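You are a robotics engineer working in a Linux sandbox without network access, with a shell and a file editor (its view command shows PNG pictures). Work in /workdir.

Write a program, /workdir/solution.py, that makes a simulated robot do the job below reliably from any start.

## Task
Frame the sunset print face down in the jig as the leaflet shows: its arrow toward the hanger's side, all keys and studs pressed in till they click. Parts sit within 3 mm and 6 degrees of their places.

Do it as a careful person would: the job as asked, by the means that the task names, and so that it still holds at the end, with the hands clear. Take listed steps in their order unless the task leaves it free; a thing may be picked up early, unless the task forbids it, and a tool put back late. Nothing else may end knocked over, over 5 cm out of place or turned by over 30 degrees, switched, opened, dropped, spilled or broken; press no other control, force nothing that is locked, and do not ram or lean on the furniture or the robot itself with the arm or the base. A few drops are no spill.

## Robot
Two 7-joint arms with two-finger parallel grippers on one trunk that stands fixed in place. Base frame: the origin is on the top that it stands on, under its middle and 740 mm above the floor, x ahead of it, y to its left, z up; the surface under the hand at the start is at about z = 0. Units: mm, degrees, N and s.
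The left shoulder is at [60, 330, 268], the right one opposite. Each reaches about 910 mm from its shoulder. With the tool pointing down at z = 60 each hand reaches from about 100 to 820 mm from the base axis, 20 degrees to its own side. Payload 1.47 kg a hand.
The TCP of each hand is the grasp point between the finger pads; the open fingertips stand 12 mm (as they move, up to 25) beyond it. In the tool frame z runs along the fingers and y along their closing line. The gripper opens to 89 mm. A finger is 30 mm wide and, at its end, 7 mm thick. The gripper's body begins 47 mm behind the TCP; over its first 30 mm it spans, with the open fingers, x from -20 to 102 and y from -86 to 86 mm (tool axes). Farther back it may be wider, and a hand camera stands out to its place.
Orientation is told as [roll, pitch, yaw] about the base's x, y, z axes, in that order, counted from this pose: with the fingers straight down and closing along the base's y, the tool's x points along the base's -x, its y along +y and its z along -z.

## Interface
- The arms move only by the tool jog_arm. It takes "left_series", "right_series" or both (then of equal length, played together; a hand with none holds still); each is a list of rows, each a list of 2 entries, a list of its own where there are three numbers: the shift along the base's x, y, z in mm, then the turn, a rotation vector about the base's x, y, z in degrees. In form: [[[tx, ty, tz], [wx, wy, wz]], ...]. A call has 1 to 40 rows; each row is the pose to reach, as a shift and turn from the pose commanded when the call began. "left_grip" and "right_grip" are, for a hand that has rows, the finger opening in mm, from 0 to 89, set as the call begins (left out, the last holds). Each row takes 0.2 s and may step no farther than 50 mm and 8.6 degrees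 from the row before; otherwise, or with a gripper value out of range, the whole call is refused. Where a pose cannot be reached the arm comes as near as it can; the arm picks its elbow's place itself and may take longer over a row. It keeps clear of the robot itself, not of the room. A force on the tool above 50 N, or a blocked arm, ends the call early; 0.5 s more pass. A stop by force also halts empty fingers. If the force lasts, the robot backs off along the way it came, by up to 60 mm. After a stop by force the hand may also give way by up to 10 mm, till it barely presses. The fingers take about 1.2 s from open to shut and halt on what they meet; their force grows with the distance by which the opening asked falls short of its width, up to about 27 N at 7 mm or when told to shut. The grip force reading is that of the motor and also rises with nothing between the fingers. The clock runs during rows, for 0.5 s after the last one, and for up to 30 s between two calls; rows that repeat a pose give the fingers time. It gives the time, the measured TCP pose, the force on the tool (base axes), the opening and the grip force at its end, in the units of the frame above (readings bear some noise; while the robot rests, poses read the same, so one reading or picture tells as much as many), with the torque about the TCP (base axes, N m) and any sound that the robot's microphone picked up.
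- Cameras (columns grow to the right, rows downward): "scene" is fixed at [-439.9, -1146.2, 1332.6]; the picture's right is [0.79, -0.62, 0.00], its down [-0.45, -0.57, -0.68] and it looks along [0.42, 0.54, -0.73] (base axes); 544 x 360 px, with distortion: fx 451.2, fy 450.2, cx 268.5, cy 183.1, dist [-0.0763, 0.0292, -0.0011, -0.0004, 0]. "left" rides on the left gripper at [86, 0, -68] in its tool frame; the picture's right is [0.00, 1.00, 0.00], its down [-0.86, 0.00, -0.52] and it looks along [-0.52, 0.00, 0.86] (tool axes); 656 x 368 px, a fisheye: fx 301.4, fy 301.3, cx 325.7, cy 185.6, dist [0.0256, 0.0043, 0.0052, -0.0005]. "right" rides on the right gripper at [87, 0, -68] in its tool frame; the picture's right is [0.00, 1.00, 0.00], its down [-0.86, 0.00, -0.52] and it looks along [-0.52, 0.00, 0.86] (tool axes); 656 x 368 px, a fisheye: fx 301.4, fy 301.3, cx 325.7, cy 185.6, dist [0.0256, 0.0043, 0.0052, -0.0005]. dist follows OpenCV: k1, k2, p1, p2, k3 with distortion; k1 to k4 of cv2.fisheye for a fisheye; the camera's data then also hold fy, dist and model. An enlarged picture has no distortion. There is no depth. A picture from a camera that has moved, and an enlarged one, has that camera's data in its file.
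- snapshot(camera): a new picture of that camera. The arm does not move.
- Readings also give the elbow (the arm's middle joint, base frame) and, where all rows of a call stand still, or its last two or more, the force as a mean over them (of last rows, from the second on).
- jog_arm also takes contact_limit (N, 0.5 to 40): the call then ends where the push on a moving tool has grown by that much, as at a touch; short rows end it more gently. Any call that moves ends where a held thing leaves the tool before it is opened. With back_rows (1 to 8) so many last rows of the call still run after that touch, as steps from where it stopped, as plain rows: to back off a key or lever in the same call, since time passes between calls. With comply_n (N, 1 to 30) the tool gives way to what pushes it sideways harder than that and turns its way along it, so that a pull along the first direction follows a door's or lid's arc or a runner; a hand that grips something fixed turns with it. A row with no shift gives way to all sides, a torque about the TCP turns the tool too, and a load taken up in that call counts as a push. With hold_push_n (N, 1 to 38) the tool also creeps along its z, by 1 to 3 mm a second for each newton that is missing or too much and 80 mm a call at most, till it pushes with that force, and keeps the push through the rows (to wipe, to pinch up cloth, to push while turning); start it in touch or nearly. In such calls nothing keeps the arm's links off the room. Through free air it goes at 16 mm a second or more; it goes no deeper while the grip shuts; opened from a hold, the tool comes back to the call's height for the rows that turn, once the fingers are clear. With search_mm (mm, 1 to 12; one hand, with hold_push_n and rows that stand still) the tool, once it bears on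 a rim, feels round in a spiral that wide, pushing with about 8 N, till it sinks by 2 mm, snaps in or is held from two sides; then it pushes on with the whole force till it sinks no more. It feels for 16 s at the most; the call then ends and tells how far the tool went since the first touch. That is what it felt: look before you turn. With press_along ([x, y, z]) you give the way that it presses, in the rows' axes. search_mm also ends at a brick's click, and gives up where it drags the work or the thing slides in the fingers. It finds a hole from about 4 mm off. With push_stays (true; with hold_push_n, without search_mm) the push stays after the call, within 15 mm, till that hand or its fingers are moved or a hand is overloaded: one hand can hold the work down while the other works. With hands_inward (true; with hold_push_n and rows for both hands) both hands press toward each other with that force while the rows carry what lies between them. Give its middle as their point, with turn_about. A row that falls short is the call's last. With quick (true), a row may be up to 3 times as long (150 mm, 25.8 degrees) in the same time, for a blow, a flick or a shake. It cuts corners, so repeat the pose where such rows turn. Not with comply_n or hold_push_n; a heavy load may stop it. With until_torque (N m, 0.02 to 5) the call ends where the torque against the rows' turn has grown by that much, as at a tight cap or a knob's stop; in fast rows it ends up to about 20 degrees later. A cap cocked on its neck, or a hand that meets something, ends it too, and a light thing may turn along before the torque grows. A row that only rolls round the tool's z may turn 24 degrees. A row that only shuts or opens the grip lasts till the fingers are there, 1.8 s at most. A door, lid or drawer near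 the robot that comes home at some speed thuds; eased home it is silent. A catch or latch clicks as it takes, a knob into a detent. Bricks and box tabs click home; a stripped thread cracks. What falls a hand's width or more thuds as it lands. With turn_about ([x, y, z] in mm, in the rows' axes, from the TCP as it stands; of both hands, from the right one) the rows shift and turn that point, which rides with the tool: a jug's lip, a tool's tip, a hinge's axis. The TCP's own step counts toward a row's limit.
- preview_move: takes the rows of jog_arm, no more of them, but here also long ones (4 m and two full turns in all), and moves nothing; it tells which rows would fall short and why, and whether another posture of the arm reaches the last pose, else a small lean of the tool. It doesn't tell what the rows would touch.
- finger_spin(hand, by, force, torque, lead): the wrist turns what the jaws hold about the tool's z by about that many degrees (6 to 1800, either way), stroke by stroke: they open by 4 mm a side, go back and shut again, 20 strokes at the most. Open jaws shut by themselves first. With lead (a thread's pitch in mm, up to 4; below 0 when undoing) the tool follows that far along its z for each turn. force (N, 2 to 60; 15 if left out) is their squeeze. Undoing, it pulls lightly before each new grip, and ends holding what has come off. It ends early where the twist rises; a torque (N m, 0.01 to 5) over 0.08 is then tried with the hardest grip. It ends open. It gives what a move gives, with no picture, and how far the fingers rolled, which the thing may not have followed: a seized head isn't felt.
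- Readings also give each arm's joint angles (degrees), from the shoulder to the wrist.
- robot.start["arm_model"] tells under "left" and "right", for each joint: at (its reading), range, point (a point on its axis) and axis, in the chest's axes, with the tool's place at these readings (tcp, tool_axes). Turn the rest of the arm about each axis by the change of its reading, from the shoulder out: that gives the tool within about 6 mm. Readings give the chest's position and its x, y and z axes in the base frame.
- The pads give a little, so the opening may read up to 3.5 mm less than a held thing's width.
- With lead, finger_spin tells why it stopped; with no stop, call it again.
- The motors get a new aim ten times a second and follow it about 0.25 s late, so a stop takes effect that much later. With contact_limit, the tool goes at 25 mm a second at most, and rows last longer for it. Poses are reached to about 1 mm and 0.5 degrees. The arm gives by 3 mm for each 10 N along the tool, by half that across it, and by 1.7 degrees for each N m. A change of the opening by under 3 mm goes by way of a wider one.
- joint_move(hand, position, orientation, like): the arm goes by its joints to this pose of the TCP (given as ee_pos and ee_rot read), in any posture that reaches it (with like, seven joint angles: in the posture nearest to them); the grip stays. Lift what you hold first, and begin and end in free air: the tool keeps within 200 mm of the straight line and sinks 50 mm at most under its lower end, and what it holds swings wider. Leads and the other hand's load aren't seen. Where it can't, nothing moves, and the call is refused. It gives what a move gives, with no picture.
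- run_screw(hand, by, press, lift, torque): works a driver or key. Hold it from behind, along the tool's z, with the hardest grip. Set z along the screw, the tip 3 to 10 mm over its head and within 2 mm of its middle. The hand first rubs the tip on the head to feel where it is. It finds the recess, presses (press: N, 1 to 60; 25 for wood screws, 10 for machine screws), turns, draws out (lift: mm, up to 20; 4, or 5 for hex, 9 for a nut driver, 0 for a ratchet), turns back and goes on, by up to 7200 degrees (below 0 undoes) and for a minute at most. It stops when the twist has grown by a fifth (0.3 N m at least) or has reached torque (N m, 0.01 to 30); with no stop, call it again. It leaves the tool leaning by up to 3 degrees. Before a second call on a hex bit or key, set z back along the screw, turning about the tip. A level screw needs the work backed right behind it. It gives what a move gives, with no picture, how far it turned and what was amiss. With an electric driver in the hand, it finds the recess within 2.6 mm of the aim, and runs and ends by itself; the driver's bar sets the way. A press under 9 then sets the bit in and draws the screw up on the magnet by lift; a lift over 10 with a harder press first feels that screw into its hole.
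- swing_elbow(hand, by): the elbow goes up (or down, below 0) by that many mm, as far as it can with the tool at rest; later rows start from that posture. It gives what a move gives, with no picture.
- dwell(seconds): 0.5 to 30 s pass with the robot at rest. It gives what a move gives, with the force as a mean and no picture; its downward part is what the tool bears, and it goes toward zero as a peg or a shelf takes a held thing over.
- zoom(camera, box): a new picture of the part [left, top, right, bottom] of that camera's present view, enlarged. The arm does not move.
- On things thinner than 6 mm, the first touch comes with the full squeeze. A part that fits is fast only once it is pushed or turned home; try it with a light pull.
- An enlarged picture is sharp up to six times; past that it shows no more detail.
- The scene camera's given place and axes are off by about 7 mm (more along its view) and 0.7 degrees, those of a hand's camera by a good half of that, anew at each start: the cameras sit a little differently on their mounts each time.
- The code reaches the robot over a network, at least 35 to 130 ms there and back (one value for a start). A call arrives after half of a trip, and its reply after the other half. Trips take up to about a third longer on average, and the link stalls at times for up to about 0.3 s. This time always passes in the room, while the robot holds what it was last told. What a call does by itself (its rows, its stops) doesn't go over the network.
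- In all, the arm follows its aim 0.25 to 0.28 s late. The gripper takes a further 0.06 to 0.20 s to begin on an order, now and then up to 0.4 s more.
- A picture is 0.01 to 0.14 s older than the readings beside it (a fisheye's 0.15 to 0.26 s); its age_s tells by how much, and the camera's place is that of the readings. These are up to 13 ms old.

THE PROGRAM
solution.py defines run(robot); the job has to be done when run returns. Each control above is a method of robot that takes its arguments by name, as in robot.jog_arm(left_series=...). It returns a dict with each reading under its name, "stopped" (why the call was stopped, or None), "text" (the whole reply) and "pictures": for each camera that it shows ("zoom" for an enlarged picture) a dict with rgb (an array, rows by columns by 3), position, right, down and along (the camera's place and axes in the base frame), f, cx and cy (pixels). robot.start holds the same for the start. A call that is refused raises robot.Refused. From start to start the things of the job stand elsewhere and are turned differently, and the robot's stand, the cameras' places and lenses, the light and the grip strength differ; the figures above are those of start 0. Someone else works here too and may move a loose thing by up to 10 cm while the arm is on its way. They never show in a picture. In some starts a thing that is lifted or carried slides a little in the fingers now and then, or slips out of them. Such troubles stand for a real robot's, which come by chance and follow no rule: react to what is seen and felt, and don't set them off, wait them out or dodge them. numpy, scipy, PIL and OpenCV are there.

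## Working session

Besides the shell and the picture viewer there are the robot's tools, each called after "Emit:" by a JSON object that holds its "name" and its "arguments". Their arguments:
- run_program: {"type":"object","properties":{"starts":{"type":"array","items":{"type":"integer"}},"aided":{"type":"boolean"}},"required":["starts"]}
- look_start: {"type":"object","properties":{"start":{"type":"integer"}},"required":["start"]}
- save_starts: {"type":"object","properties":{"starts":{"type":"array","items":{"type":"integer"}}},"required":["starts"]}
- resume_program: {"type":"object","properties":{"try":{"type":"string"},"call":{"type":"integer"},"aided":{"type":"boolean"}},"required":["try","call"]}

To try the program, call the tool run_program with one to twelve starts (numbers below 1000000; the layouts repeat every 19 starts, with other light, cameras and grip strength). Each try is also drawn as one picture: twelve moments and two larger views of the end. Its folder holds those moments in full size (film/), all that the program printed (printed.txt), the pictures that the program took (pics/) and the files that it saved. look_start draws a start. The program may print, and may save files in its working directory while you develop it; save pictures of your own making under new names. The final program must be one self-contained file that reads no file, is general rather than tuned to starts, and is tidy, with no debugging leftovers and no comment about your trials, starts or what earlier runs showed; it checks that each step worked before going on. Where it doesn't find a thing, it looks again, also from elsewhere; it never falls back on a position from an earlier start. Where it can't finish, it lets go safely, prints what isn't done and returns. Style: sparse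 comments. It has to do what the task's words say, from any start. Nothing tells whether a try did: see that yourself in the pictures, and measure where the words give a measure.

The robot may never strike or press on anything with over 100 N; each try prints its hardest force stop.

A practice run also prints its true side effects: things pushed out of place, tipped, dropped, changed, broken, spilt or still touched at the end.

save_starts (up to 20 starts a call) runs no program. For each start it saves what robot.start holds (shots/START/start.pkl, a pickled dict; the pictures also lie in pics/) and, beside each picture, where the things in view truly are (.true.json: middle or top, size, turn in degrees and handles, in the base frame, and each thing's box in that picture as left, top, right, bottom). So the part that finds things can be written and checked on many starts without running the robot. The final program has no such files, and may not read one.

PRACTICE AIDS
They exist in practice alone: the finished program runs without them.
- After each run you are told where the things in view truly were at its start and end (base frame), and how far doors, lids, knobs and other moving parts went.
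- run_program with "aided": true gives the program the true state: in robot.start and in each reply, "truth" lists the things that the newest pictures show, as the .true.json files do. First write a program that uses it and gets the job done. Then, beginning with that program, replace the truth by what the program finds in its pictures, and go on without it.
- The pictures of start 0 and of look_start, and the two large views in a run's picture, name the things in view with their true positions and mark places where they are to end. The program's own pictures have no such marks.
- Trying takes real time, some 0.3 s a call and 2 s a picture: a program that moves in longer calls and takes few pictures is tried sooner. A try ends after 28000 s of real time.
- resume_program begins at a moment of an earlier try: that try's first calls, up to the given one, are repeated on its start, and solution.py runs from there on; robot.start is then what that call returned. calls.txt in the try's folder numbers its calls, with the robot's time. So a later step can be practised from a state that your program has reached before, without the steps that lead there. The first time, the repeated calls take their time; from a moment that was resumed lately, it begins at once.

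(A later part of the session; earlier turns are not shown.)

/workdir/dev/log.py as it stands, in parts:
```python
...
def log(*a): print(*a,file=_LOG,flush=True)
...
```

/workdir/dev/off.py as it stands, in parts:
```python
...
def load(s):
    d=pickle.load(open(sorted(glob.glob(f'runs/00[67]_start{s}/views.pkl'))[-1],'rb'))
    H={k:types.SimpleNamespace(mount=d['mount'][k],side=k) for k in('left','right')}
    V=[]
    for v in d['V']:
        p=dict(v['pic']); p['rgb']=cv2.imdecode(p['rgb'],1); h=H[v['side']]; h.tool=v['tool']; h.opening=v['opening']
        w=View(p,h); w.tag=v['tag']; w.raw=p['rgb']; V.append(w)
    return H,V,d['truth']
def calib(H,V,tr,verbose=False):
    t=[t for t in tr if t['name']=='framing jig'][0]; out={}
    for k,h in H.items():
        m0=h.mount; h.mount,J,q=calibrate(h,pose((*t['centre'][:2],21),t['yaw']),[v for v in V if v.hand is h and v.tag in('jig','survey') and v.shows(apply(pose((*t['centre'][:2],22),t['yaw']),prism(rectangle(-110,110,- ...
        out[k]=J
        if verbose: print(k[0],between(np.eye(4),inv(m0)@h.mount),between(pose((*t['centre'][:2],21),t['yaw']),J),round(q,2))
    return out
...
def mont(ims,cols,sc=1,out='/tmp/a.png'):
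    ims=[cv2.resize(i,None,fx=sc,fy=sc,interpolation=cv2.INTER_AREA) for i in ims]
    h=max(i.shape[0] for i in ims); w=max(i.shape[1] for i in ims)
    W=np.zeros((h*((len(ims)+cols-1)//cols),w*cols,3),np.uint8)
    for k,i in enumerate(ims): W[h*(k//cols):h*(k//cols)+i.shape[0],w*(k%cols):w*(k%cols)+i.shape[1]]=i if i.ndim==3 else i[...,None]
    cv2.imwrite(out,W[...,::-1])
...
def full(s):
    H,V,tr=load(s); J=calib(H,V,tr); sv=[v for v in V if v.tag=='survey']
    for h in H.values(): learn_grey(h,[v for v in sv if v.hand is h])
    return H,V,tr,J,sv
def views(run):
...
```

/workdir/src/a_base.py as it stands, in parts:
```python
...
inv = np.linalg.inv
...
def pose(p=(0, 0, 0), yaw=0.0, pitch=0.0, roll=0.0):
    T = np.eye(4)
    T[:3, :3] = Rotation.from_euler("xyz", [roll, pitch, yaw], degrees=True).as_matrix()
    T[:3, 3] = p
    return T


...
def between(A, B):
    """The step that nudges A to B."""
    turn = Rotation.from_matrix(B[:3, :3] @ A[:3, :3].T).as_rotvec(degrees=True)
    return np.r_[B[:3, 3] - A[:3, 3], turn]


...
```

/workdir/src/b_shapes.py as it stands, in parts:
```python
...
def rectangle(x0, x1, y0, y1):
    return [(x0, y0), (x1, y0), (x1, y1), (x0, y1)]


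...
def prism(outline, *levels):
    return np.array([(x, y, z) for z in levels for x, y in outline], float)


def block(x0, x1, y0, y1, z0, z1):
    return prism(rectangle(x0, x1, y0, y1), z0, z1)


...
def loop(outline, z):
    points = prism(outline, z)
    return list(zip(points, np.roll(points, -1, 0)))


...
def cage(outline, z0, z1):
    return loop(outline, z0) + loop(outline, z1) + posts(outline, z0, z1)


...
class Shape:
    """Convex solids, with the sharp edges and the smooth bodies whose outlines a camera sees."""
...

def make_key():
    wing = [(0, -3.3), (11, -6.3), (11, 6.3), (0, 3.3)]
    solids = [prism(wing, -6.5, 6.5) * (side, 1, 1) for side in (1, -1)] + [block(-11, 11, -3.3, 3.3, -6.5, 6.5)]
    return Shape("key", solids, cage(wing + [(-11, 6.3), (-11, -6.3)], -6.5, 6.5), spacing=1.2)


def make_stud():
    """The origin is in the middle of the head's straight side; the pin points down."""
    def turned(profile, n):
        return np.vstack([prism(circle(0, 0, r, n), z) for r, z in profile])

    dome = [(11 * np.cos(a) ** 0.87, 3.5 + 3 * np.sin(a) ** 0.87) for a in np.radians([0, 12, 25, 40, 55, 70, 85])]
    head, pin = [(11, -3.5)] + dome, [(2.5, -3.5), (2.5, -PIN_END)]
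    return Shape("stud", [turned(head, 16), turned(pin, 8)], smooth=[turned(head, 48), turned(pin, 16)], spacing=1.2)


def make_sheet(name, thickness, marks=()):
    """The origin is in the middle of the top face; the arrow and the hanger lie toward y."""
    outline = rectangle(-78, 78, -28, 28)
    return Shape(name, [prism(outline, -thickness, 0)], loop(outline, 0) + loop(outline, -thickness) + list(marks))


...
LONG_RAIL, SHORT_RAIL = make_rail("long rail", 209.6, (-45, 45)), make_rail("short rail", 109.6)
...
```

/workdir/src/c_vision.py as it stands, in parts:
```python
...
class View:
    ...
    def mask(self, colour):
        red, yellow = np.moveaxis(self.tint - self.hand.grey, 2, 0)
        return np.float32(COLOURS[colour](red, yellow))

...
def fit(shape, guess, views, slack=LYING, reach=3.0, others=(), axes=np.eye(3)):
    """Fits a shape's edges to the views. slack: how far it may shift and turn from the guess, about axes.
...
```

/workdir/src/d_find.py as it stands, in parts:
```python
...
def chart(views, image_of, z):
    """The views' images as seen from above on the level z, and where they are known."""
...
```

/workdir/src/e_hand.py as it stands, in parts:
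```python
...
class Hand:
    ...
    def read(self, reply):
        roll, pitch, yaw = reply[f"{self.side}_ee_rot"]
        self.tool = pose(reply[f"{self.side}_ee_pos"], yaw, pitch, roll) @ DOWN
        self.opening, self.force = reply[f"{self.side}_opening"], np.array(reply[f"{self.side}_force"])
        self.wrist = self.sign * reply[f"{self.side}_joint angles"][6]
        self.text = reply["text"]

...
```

```bash
cd /workdir; for s in 54 92; do sed -n '/^FIT key/,$p' runs/013_start$s/log.txt | grep -v "^   #.*g[0-9.]* $" | grep -v "zoom\|RAIL\|pressed\|GRIPPED 2" | sed 's/M\[[^]]*\]//; s/stopped in row//; s/; the commanded.*//' | tr -s ' ' | cut -c1-170 | tail -n 42; done; grep -h calib runs/013*/log.txt | tr -s ' '
```

```text
 truth [('butterfly key', [451.0, 204.0, 36.0], -91.0, 0, [29.0, 42.0])]
 #165 t248 r n27 d[ 0. 0. -13.] {'contact_limit': 2} -> [450.6,204.3,65.7] [-0.1,0.0,-135.0] F[-0.1,0.7,-0.2] o0.2 g18.0 heard: snap | 26 (right hand): touch
touch [-0.49 0.24 -0.52 0.07 0.07 -0.04]
PLACED key [-0.38 -0.08 0. -0. -0. -0.77] 0.9901695
 truth [('butterfly key', [451.0, 204.0, 35.0], -90.0, 0, [28.0, 41.0])]
FIT key [158.63 18.87 6.5 -26.67 0. -0. ] [-0.37 -0.13 -0. -0. 0. 0.33] 0.9807692
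INHAND 0.8125 [ -2.09 -0.01 29.23 88.07 -0.15 -177.52] [-1.37 -0.23 1.73 -0.16 2.48 0.23] 1.0
 #189 t277 r n8 d[ 0. 0. -7.] {'contact_limit': 6} -> [373.1,26.8,70.3] [0.5,0.2,-136.9] F[0.2,-1.2,-0.1] o22.1 g23.0 8 (right hand): touch
inserted False [-0.35 0. 8.28 0.06 -0.21 0.21]
PLACED key [-0.56 0.28 0. -0. -0. -0.06] 0.9863714
 truth [('butterfly key', [373.0, 27.0, 36.0], -90.0, 0, [29.0, 42.0])]
 #197 t291 r n27 d[ 0. 0. -13.] {'contact_limit': 2} -> [373.8,25.5,66.4] [0.0,-0.1,-134.9] F[0.3,-0.3,1.0] o0.2 g16.5 22 (right hand): touch
touch [ 0.59 -0.5 0.18 -0.07 0.07 0.06]
 #198 t293 r n13 d[ 0. 0. -12.2] {'contact_limit': 5} -> [373.7,25.6,65.4] [0.0,-0.1,-134.9] F[-0.1,0.4,0.4] o0.2 g17.2 heard: snap | 4 (right hand): touch
PLACED key [-0.69 0.47 0. -0. -0. 0.04] 0.98765624
 truth [('butterfly key', [373.0, 27.0, 35.0], -90.0, 0, [28.0, 41.0])]
FIT key [278.03 -63.07 15.5 152.63 0. 0. ] [ 0.03 -0.07 -0. -0. 0. -0.37] 0.9807692
INHAND 0.23174152 [ -0.88 0.47 23.69 -89.97 -0.05 178.52] [-0.03 0.51 -1.01 0.05 1.38 0.02] 0.36213183
inserted True [ 0.78 0.31 5.28 0.14 -0.28 0.05]
PLACED key [-0.76 -0.24 -0. -0. -0. -0.12] 0.9858541
 truth [('butterfly key', [373.0, 205.0, 36.0], 180.0, 0, [29.0, 42.0])]
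 #229 t335 r n27 d[ 0. 0. -13.] {'contact_limit': 2} -> [373.0,204.1,66.5] [-0.2,0.1,-45.0] F[0.2,0.0,0.3] o0.0 g16.7 25 (right hand): touch
touch [-0.09 0.1 0.29 -0.07 0.21 -0.04]
 #230 t337 r n13 d[ 0. 0. -12.3] {'contact_limit': 5} -> [373.1,204.0,65.4] [-0.2,0.0,-45.0] F[0.5,-1.2,-0.3] o0.0 g16.9 heard: snap | 5 (right hand): touch
PLACED key [-0.77 -0.05 -0. -0. -0. -0.19] 0.9934346
 truth [('butterfly key', [373.0, 204.0, 35.0], 180.0, 0, [28.0, 41.0])]
calib left [ 3.5 1.01 3.24 0.09 0.53 -0.07] [ 84.34 3. -66.4 89.68 0.44 -31.09] [412.36 115.13 21.02 -89.93 -0. 0. ] 0.8170103092783505
FIT pane [302.99 364.51 18.99 -89.87 0.01 -0. ] [-0.01 -0.49 -0.01 0.01 0. 0.13] 0.886076
GRIPPED 56.3 [ 0.05 0.18 0.01 -0. -0. -0.03] 0.6802721 [ 0.14 0.36 16.5 0. 0.1 180. ]
INHAND 0.60544217 [ 0.52 -0.01 15.12 0.01 0.39 -179.83] [ 0.37 -0.37 -1.39 0.18 0.29 0.01] 0.9852941
PLACED pane [0.71 0.25 0.01 0. 0.01 0.03] 0.5759494
 truth [('framing jig', [412.0, 115.0, 19.0], -90.0, 0, [9.0, 28.0]), ('narrow pane', [412.0, 115.0, 27.0], -90.0, 0, [26.0, 28.0])]
 #274 t421 l n23 d[ 0. 0. -11.] {'contact_limit': 2} -> [412.3,114.9,52.8] [0.0,-0.2,90.3] F[-0.1,-0.9,2.5] o0.1 g17.4 19 (left hand): touch
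touch [-0.06 -0.23 0.58 0.2 0. 0.23]
FIT mount [478.91 364.64 20.01 -89.92 -0. 0. ] [-0.09 -0.36 0.01 -0. -0. 0.08] 0.9291045
GRIPPED 56.6 [-0.25 0.26 0.02 0.02 -0. 0.01] 0.72762644 [ 0.33 0.34 16.27 0.21 0.08 -180. ]
INHAND 0.6420233 [ 0.48 0.24 15.99 0.25 -0.11 179.79] [ 0.15 -0.1 -0.29 -0.21 -0.19 0.04] 0.80544746
PLACED mount [ 0.02 -0.64 0.02 0. 0.01 -0.14] 0.8880597
 truth [('framing jig', [412.0, 115.0, 19.0], -90.0, 0, [9.0, 28.0]), ('narrow pane', [412.0, 115.0, 27.0], -90.0, 0, [26.0, 28.0]), ('window mount', [412.0, 116.0, 30.0]
touch [-0.26 -0.13 -2.22 0.1 0. 0.03]
FIT print [214.99 364.5 20.01 -89.88 0.01 0. ] [-0.01 -0.5 0.01 0.01 -0. 0.12] 0.8313253
 #306 t467 l n1 d[ -0. -0.5 -33. ] -> [216.0,364.8,70.9] [0.0,-0.1,90.2] F[0.5,-0.5,0.1] o71.6 g0.1 left hand out of reach,approached as far as the arm can: row 1 (row 1:
 #285 t407 l n8 d[ 0. 0. 45.] -> [413.6,113.7,106.4] [-0.2,0.2,89.9] F[0.2,0.7,0.1] o66.4 g0.1 stops so far: 1,the hardest at 50 N
PLACED pane [ 0.22 0.09 0.01 0. 0.01 -0.02] 0.8503937
 truth [('framing jig', [412.0, 115.0, 19.0], -90.0, 0, [9.0, 28.0]), ('narrow pane', [413.0, 115.0, 27.0], -90.0, 0, [26.0, 28.0])]
 #287 t409 l n1 d[0. 0. 0.] {'left_grip': 0.0} -> [413.5,113.7,106.2] [-0.2,0.1,89.9] F[0.8,-0.4,0.2] o0.0 g22.9 stops so far: 1,the hardest at 50 N
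 #288 t411 l n10 d[ -0.4 0.6 -46.1] -> [412.1,114.9,60.2] [-0.2,0.1,89.9] F[0.3,-0.7,-0.1] o0.0 g22.6 stops so far: 1,the hardest at 50 N
 #289 t415 l n23 d[ 0. 0. -11.] {'contact_limit': 2} -> [412.1,115.0,52.7] [-0.2,0.1,89.9] F[0.1,0.4,1.0] o0.0 g21.8 stops so far: 1,the hardest at 50 N | 18 (left hand):
touch [-0.12 0.11 0.49 -0.1 -0.2 -0.09]
 #290 t417 l n7 d[ 0. 0. 50.] -> [412.4,115.2,102.7] [-0.2,0.1,89.9] F[-0.4,0.7,-0.7] o0.0 g22.9 stops so far: 1,the hardest at 50 N
 #291 t421 l n14 d[ 66.8 250.1 -22. ] {'left_grip': 72.0} -> [479.6,365.6,80.6] [-0.1,0.2,90.2] F[0.8,-0.1,0.0] o71.7 g0.0 stops so far: 1,the hardest at 50 N
FIT mount [478.98 364.92 20.02 -90.08 0. 0. ] [-0.02 -0.08 0.02 0. -0. -0.08] 0.98880595
 #293 t422 l n1 d[ -0. -0.1 -33. ] -> [480.2,365.3,47.2] [0.0,0.3,89.8] F[-1.1,-0.6,-0.4] o71.7 g0.0 stops so far: 1,the hardest at 50 N
 #294 t423 l n5 d[ 0. 0. -12.] {'contact_limit': 5} -> [479.3,364.2,36.2] [-0.1,0.2,89.7] F[0.1,0.1,-0.1] o71.7 g0.0 stops so far: 1,the hardest at 50 N
 #295 t424 l n1 d[0. 0. 0.] -> [479.4,364.2,36.4] [-0.1,0.2,89.7] F[0.1,0.2,-0.2] o71.7 g0.0 stops so far: 1,the hardest at 50 N
 #296 t425 l n1 d[-0.1 0.3 -0.2] -> [479.4,364.3,36.4] [-0.1,0.2,89.7] F[-0.2,-0.9,0.5] o71.7 g0.0 stops so far: 1,the hardest at 50 N
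 #297 t425 l n1 d[-0.1 0.2 -0.2] -> [479.4,364.3,36.4] [-0.1,0.2,89.7] F[-0.9,-0.5,0.2] o71.7 g0.1 stops so far: 1,the hardest at 50 N
 #298 t426 l n1 d[-0.1 0.2 -0.2] -> [478.4,365.6,36.2] [-0.1,0.3,89.7] F[0.8,0.2,-0.2] o71.7 g0.1 stops so far: 1,the hardest at 50 N
 #299 t427 l n1 d[ 0.2 -0.2 -0.2] -> [479.4,365.0,35.1] [-0.1,0.3,89.7] F[-0.4,0.1,-0.1] o71.7 g0.1 stops so far: 1,the hardest at 50 N
 #300 t429 l n1 d[0. 0. 0.] {'left_grip': 0.0} -> [479.4,365.1,35.3] [0.0,0.2,89.7] F[0.4,0.8,0.8] o56.4 g26.6 stops so far: 1,the hardest at 50 N
 #301 t430 l n2 d[0. 0. 0.] -> [479.4,365.1,35.3] [0.0,0.2,89.7] F[-0.4,-0.3,1.0] o56.4 g26.6 stops so far: 1,the hardest at 50 N
GRIPPED 56.4 [ 0.17 0.04 0.01 0.01 -0. -0.18] 0.6442952 [ 0.09 0.25 15.27 -0.03 -0.22 -180. ]
 #303 t431 l n4 d[ 0. 0. 60.] -> [479.8,365.9,95.0] [-0.1,0.2,89.8] F[0.2,0.4,0.3] o56.4 g26.8 stops so far: 1,the hardest at 50 N
 #304 t434 l n13 d[ -66.8 -250. -23. ] -> [411.8,115.1,72.1] [-0.2,0.2,89.9] F[-0.3,-1.0,0.0] o56.4 g27.3 stops so far: 1,the hardest at 50 N
INHAND 0.5763982 [ 0.56 -0.11 14.09 -0.02 -0.07 -179.84] [ 0.47 -0.36 -1.18 0.16 0.14 0.02] 0.6929134
 #306 t436 l n3 d[ 0.3 0.1 -10.9] -> [412.3,115.4,61.7] [-0.2,0.2,89.9] F[0.2,-0.6,0.1] o56.4 g26.5 stops so far: 1,the hardest at 50 N
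 #307 t436 l n1 d[ 0.1 -0.1 0. ] -> [413.2,115.1,61.8] [-0.2,0.2,89.9] F[-1.1,-0.7,-0.1] o56.4 g27.2 stops so far: 1,the hardest at 50 N
 #308 t437 l n1 d[-0.3 -0. -0. ] -> [412.3,115.3,61.6] [-0.2,0.2,89.9] F[-0.5,0.4,0.5] o56.4 g27.2 stops so far: 1,the hardest at 50 N
 #309 t438 l n1 d[0. 0. 0.] {'left_grip': 66.0} -> [412.2,115.3,61.6] [-0.2,0.2,89.9] F[0.1,-0.3,-0.3] o65.8 g0.1 stops so far: 1,the hardest at 50 N
 #310 t440 l n8 d[ 0. 0. 45.] -> [412.8,115.7,105.8] [-0.2,0.2,89.9] F[1.0,0.6,-0.4] o65.8 g0.1 stops so far: 1,the hardest at 50 N
PLACED mount [-0.01 0.27 0.02 0. 0.01 -0.15] 0.721519
 truth [('framing jig', [412.0, 115.0, 19.0], -90.0, 0, [9.0, 28.0]), ('narrow pane', [413.0, 115.0, 27.0], -90.0, 0, [26.0, 28.0]), ('window mount', [413.0, 115.0, 30.0]
 #312 t442 l n1 d[0. 0. 0.] {'left_grip': 0.0} -> [412.8,115.7,105.7] [-0.2,0.2,89.9] F[0.3,0.3,-1.1] o0.0 g15.8 stops so far: 1,the hardest at 50 N
 #313 t445 l n9 d[ -0.2 -0.1 -43.6] -> [413.0,114.7,63.4] [-0.2,0.2,89.8] F[-0.6,1.0,-0.1] o0.0 g15.9 stops so far: 1,the hardest at 50 N
 #314 t446 l n1 d[-0.3 0.1 -0.1] -> [412.9,115.1,62.5] [-0.2,0.2,89.9] F[0.3,-0.3,0.2] o0.0 g16.0 stops so far: 1,the hardest at 50 N
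 #315 t446 l n1 d[-0.2 -0.1 0.2] -> [412.9,115.0,62.6] [-0.2,0.2,89.9] F[0.1,0.2,0.3] o0.0 g15.9 stops so far: 1,the hardest at 50 N
 #316 t447 l n1 d[-0.2 -0. 0.2] -> [412.3,115.4,62.4] [-0.2,0.2,89.9] F[-0.2,-0.2,-0.4] o0.0 g15.7 stops so far: 1,the hardest at 50 N
 #317 t448 l n1 d[-0. -0.2 0.3] -> [412.0,115.3,63.5] [-0.2,0.2,89.9] F[-0.7,-1.0,0.6] o0.0 g15.0 stops so far: 1,the hardest at 50 N
 #318 t453 l n23 d[ 0. 0. -11.] {'contact_limit': 2} -> [411.9,114.6,52.9] [-0.2,0.2,89.9] F[0.7,-0.6,1.1] o0.0 g21.8 stops so far: 1,the hardest at 50 N | 23 (left hand)
touch [-0.32 -0.29 -2.31 -0.2 -0.2 -0.03]
 #319 t455 l n7 d[ 0. 0. 50.] -> [411.4,114.8,103.0] [-0.2,0.2,89.9] F[0.4,-0.6,-0.5] o0.0 g15.7 stops so far: 1,the hardest at 50 N
 #320 t459 l n15 d[-197.2 250.1 -22.2] {'left_grip': 72.0} -> [215.2,364.6,80.9] [-0.1,0.1,89.8] F[-0.7,-0.1,-0.1] o71.7 g0.1 stops so far: 1,the hardest at 50 N
FIT print [214.95 364.58 20.01 -89.97 0. 0. ] [-0.05 -0.42 0.01 0. -0. 0.03] 0.7188755
 #322 t460 l n1 d[ -0. -0.4 -33. ] -> [216.2,364.2,70.3] [0.0,0.1,89.8] F[-0.2,0.0,-0.8] o71.7 g0.2 left hand out of reach,approached as far as the arm can: row 1 (row 1:
calib right [ 1.09 -4.73 0.04 -0.04 -0.06 -0.28] [ 91.62 1.2 -66.41 89.88 -0.19 -31.22] [411.88 115.1 21. -90.03 -0. 0. ] 0.9499596448748991
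calib left [ 3.5 1.01 3.24 0.09 0.53 -0.07] [ 84.34 3. -66.4 89.68 0.44 -31.09] [412.36 115.13 21.02 -89.93 -0. 0. ] 0.8170103092783505
calib right [ 2.39 -0.89 6.96 0.1 0.29 0.27] [ 84.57 3.28 -62.07 90. 0.32 -30.99] [411.78 115.35 21. -89.94 0. 0. ] 0.9723577235772358
calib right [-4.35 -0.26 -3.77 -0.13 -0.12 -0.1 ] [ 88.58 -3.46 -71.78 90.01 -0.05 -31.35] [411.88 115.05 21. -89.98 0. 0. ] 0.9471153846153846
calib left [ 3.22 -3.64 -1.48 0. 0. -0.07] [ 90.76 3.08 -68.04 89.97 0.11 -31.2 ] [412.22 114.89 21.01 -90.03 0. 0. ] 0.8524590163934426
```

```bash
cd /workdir && n=$(grep -n "stops so far" runs/013_start92/log.txt | head -1 | cut -d: -f1); sed -n "$((n-3)),$((n+1))p" runs/013_start92/log.txt | cut -c1-420; tail -n 1 runs/013_start92/log.txt | cut -c130-; tail -n 5 runs/013_start73/log.txt | cut -c1-200;  grep -h "INHAND\|^inserted" runs/013_start92/log.txt | tr -s ' '
```

```text
   #187 t269 r n1 d[-0.2  0.1 -0.6]  -> [158.7,18.7,33.4] [0.0,0.1,-117.3] F[-0.9,-3.8,11.0] M[-0.32,-0.19,-0.04] o38.7 g2.1 
   #188 t270 r n1 d[-0.1  0.1 -0.6]  -> [158.6,18.8,33.4] [0.0,0.1,-117.3] F[-0.7,-3.9,9.8] M[-0.28,-0.14,-0.02] o38.7 g2.4 
   #189 t270 r n1 d[-0.1  0.  -0.6]  -> [158.6,18.8,33.3] [0.1,0.1,-117.3] F[-0.5,-6.1,12.6] M[-0.33,-0.23,-0.01] o38.5 g1.6 
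   #190 t272 r n1 d[0. 0. 0.] {'right_grip': 0.0} -> [158.3,18.9,33.9] [0.3,0.0,-117.3] F[-1.8,-0.6,2.8] M[-0.01,0.0,0.02] o22.2 g28.1 stops so far: 1,the hardest at 50 N | stopped in row 1 (right hand): the force on the tool passed its limit at 50 N (the readings are from after the stop); the commanded pose is now the measured one
   #191 t273 r n2 d[0. 0. 0.]  -> [158.8,19.1,33.9] [0.3,0.0,-117.4] F[-0.5,-0.5,1.1] M[0.0,0.03,0.01] o22.2 g27.2 stops so far: 1,the hardest at 50 N
nd out of reach,approached as far as the arm can: row 1 (row 1: joint 2,4 at its end (1 is at the shoulder); short by 23.0 mm and 0.0 degrees) | stops so far: 1,the hardest at 50 N
INHAND 0.7643312 [  -0.12    0.16   25.54    0.13   -0.22 -179.96] [-0.65 -0.32  1.11  0.04 -0.33  0.48] 0.9811321
JIG [-0.12 -0.66  0.   -0.   -0.    0.05] 0.9895833
   #83 t122 r n6 d[ -0.5  -3.2 -17.3] {'contact_limit': 5} -> [412.0,23.1,72.3] [0.0,0.0,179.7] F[-0.3,-1.0,0.3] M[0.03,0.06,0.02] o26.1 g27.0 stopped in row 5 (right hand): touch
   #84 t124 r n10 d[-0.3  1.3 -9. ] {'contact_limit': 5} -> [411.3,22.7,72.3] [0.0,0.0,179.8] F[-0.2,0.2,1.1] M[-0.04,0.04,-0.02] o26.1 g27.0 stopped in row 4 (right hand): touch
   #85 t125 r n2 d[-0.3  1.3 -8.8]  -> [412.9,25.0,72.2] [0.0,0.2,179.7] F[-3.4,-5.1,16.6] M[-0.12,0.12,-0.02] o26.1 g27.1 
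INHAND 0.8981818 [ 0.13 0.02 25.3 179.87 -0.16 179.46] [-0.06 -0.01 0.27 0.52 0.04 -0.05] 0.92057765
INHAND 0.7936131 [ 0.17 0.02 25.31 -179.94 -0.03 179.58] [-0.1 0. 0.57 0.39 -0.1 -0.07] 0.9484992
INHAND 0.9300699 [ -0.34 0.02 24.84 0.18 -0.44 179.84] [-0.71 0.06 0.9 -0.06 -0.35 0.03] 0.9930556
INHAND 0.7202797 [ -0.16 0.03 25.31 0.05 -0.2 179.79] [-0.43 0.07 0.96 -0.21 -0.32 0.06] 0.91608393
INHAND 0.78444326 [ -2.14 -0.05 27.25 92.47 -0.22 -177.84] [-1.73 -0.09 2.05 0.22 2.17 -0.27] 0.9164018
inserted False [ 0.56 0.02 10.49 0.07 -0.06 -0.06]
INHAND 0.7580752 [ -2.17 0.04 27.95 90.48 -0.26 -177.4 ] [-1.72 0.01 2.15 0.13 2.71 -0.15] 0.9577499
inserted False [ 0.68 -0. 10.48 -0. 0. -0.16]
INHAND 0.7386364 [ -2.66 0.1 29.77 89. -0.13 -177.75] [-1.78 -0.22 2.37 -0.13 2.24 0.2 ] 0.98734176
inserted True [ 0.24 -0.38 4.49 -0.08 -0.21 -0.23]
INHAND 0.94310087 [ -1.38 0.09 26.24 -89.41 0.13 178.31] [-0.87 0.03 1.24 0.01 1.69 -0.01] 0.98882306
inserted True [ 0.14 0.29 6.69 -0.07 0.07 -0.02]
INHAND 0.6122449 [ 0.27 0.11 14.45 0.03 0.23 -179.92] [ 0.84 -0.36 -1.35 0.19 0.25 0.01] 0.8540146
INHAND 0.5763982 [ 0.56 -0.11 14.09 -0.02 -0.07 -179.84] [ 0.47 -0.36 -1.18 0.16 0.14 0.02] 0.6929134
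```

```bash
cd /workdir && cat > /tmp/t.py <<'EOF'
exec(open('/workdir/dev/off.py').read())
import re
def key(a,b,c,h):
    wing = [(0, -c), (a, -b), (a, b), (0, c)]
    solids = [prism(wing, -h, h) * (side, 1, 1) for side in (1, -1)] + [block(-a, a, -c, c, -h, h)]
    return Shape("key", solids, cage(wing + [(-a, b), (-a, -b)], -h, h), spacing=1.2)
def sheet(name,t,a,b,marks=()):
    outline = rectangle(-a, a, -b, b)
    return Shape(name, [prism(outline, -t, 0)], loop(outline, 0) + loop(outline, -t) + list(marks))
C={'key':[key(11-i,6.3-j,3.3-k,6.5-i) for i,j,k in((0,0,0),(.15,.15,0),(.25,.25,0),(.25,.25,.15),(.35,.35,.1))],
 'pane':[sheet('',2,78+i,28+i) for i in(0,.15,.3)],'mount':[sheet('',3,78+i,28+i,loop(rectangle(-67-j,67+j,-17-j,17+j),0)) for i,j in((0,0),(.2,0),(.2,.3))],
 'long rail':[LONG_RAIL],'short rail':[SHORT_RAIL]}
R={}
for run in ('013_start54','013_start92'):
    V=views(run); L=open(f'runs/{run}/log.txt').read()
    for m in re.finditer(r'zoom v(\d+).*\nFIT ([a-z ]+) \[([^\]]*)\]',L):
        i=int(m[1]); p=np.array(m[3].split(),float); T=pose(p[:3],*p[3:])
        for k,s in enumerate(C.get(m[2],[])):
            T1,q=fit(s,T,[V[i]],reach=1); Tz,_=fit(s,T1,[V[i]],(9,9,9,.05,.05,9),reach=1)
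            g,v=V[i+1],V[i+2]; held=inv(g.tool)@T1
            T2,q2=fit(s,v.tool@held,[v],(5,1,5,.05,8,2),1.5,axes=v.tool[:3,:3]); T3,q3=fit(s,v.tool@held,[v],(5,1,.02,.05,.05,2),1.5,axes=v.tool[:3,:3])
            if q2>.5: R.setdefault((m[2],k),[]).append([q,Tz[2,3]-T1[2,3],q2,*between(held,inv(v.tool)@T2)[[0,2,4]],q3,between(held,inv(v.tool)@T3)[0]])
for k,r in R.items(): print(k,len(r),np.mean(r,0),np.std(r,0))
EOF
export OMP_NUM_THREADS=1; python /tmp/t.py; grep -m2 zoom runs/013_start92/log.txt; python - <<'EOF'
import pickle
d=pickle.load(open('/workdir/shots/9/start.pkl','rb'))
for s in('left','right'): print({k:v for k,v in d['arm_model'][s].items() if k in('range','point','tcp')})
EOF
```

```text
('long rail', 0) 4 [ 0.85 -0.6   0.93 -0.08  0.51 -0.05  0.85  0.05] [0.01 0.06 0.02 0.06 0.12 0.06 0.08 0.06]
('short rail', 0) 4 [ 0.98 -0.58  0.9  -0.49  1.15 -0.76  0.8   0.28] [0.01 0.11 0.11 0.29 0.38 0.7  0.15 0.41]
('key', 0) 8 [ 0.97 -0.82  0.97 -1.84  2.03  1.37  0.85 -0.01] [0.03 0.09 0.03 0.44 1.11 1.45 0.08 1.06]
('key', 1) 8 [ 0.98  1.23  0.96 -0.16  0.35  1.65  0.84 -0.05] [0.01 0.08 0.04 0.57 0.96 1.48 0.17 0.57]
('key', 2) 7 [ 0.9   2.62  0.97  0.51 -0.83  1.72  0.88 -0.33] [0.05 0.09 0.02 0.54 0.52 1.56 0.04 0.31]
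('key', 3) 7 [ 0.84  2.87  0.97  0.7  -1.11  1.98  0.87 -0.47] [0.06 0.11 0.02 0.36 0.43 0.88 0.05 0.36]
('key', 4) 7 [ 0.74  4.18  0.96  1.08 -1.58  1.71  0.81 -0.62] [0.07 0.11 0.03 0.83 0.68 1.57 0.04 0.38]
('pane', 0) 2 [ 0.78 -1.17  0.91  0.41 -1.4   0.27  0.71  0.11] [0.1  0.05 0.07 0.21 0.02 0.02 0.07 0.04]
('pane', 1) 2 [ 0.66 -1.81  0.94  0.32 -1.02  0.18  0.71  0.1 ] [0.12 0.08 0.04 0.17 0.03 0.02 0.07 0.04]
('pane', 2) 2 [ 0.87 -0.8   0.95  0.27 -0.66  0.08  0.73  0.1 ] [0.04 0.11 0.03 0.13 0.03 0.02 0.06 0.04]
('mount', 0) 2 [ 0.96  0.22  0.75  0.13 -0.75 -0.04  0.71 -0.05] [0.03 0.01 0.04 0.23 0.43 0.17 0.03 0.1 ]
('mount', 1) 2 [ 0.96 -0.2   0.8  -0.1  -0.11 -0.35  0.76 -0.1 ] [0.03 0.01 0.08 0.06 0.03 0.11 0.1  0.07]
('mount', 2) 2 [ 0.82 -0.37  0.74  0.02 -0.49  0.    0.66 -0.1 ] [0.   0.03 0.04 0.14 0.17 0.   0.07 0.08]
   #7 zoom v0 
   #9 zoom v1 
{'range': [[-175.0, 175.0], [-116.0, 118.0], [-175.0, 175.0], [-3.0, 181.0], [-175.0, 175.0], [-95.0, 178.0], [-175.0, 175.0]], 'point': [[60.0, 330.0, 0.0], [60.0, 330.0, 0.0], [0.4, 438.9, 265.5], [39.6, 410.6, 285.9], [310.2, 187.2, 300.1], [310.2, 187.2, 300.1], [367.0, 136.6, 203.1]], 'tcp': [366.9, 136.7, 53.3]}
{'range': [[-175.0, 175.0], [-116.0, 118.0], [-175.0, 175.0], [-3.0, 181.0], [-175.0, 175.0], [-95.0, 178.0], [-175.0, 175.0]], 'point': [[60.0, -330.0, 0.0], [60.0, -330.0, 0.0], [105.5, -488.1, 242.5], [155.1, -471.0, 244.3], [481.6, -342.3, 234.2], [481.6, -342.3, 234.2], [548.4, -305.7, 137.2]], 'tcp': [548.5, -305.7, -12.6]}
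```

```bash
cd /workdir && python - <<'EOF'
s=open('src/b_shapes.py').read()
a=s.index('def make_key'); b=s.index('def make_stud')
s=s[:a]+'''def make_key():
    wing = [(0, -3.3), (10.9, -6.2), (10.9, 6.2), (0, 3.3)]
    solids = [prism(wing, -6.4, 6.4) * (side, 1, 1) for side in (1, -1)] + [block(-10.9, 10.9, -3.3, 3.3, -6.4, 6.4)]
    return Shape("key", solids, cage(wing + [(-10.9, 6.2), (-10.9, -6.2)], -6.4, 6.4), spacing=1.2)


'''+s[b:]
s=s.replace("outline = rectangle(-78, 78, -28, 28)","outline = rectangle(-78.15, 78.15, -28.15, 28.15)")
open('src/b_shapes.py','w').write(s)
s=open('dev/off.py').read()
s=s.replace('''    H,V,tr=load(s); J=calib(H,V,tr); sv''','''    H,V,tr=load(s); f=f'/tmp/cal{s}.pk'
    if not os.path.exists(f): J=calib(H,V,tr); pickle.dump((J,{k:h.mount for k,h in H.items()}),open(f,'wb'))
    J,m=pickle.load(open(f,'rb'))
    for k in H: H[k].mount=m[k]
    sv''')
open('dev/off.py','w').write(s)
EOF
cat > /tmp/t.py <<'EOF'
exec(open('/workdir/dev/off.py').read())
ims=[]
for s in (0,4,8,12,17,9):
    H,V,tr,J,sv=full(s)
    rgb=np.dstack([chart(sv,lambda v:v.rgb[...,k].copy(),9)[0] for k in range(3)])
    m=np.dstack([chart(sv,lambda v:v.mask(c),z)[0]*255 for c,z in(('walnut',27),('board',21),('mat',9))])
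    ims+=[np.uint8(rgb)[::-1,::-1],np.uint8(m)[::-1,::-1]]
mont(ims,4,0.72)
EOF
export OMP_NUM_THREADS=1; time python /tmp/t.py
```

```text
real	0m13.097s
user	0m12.652s
sys	0m0.516s
```

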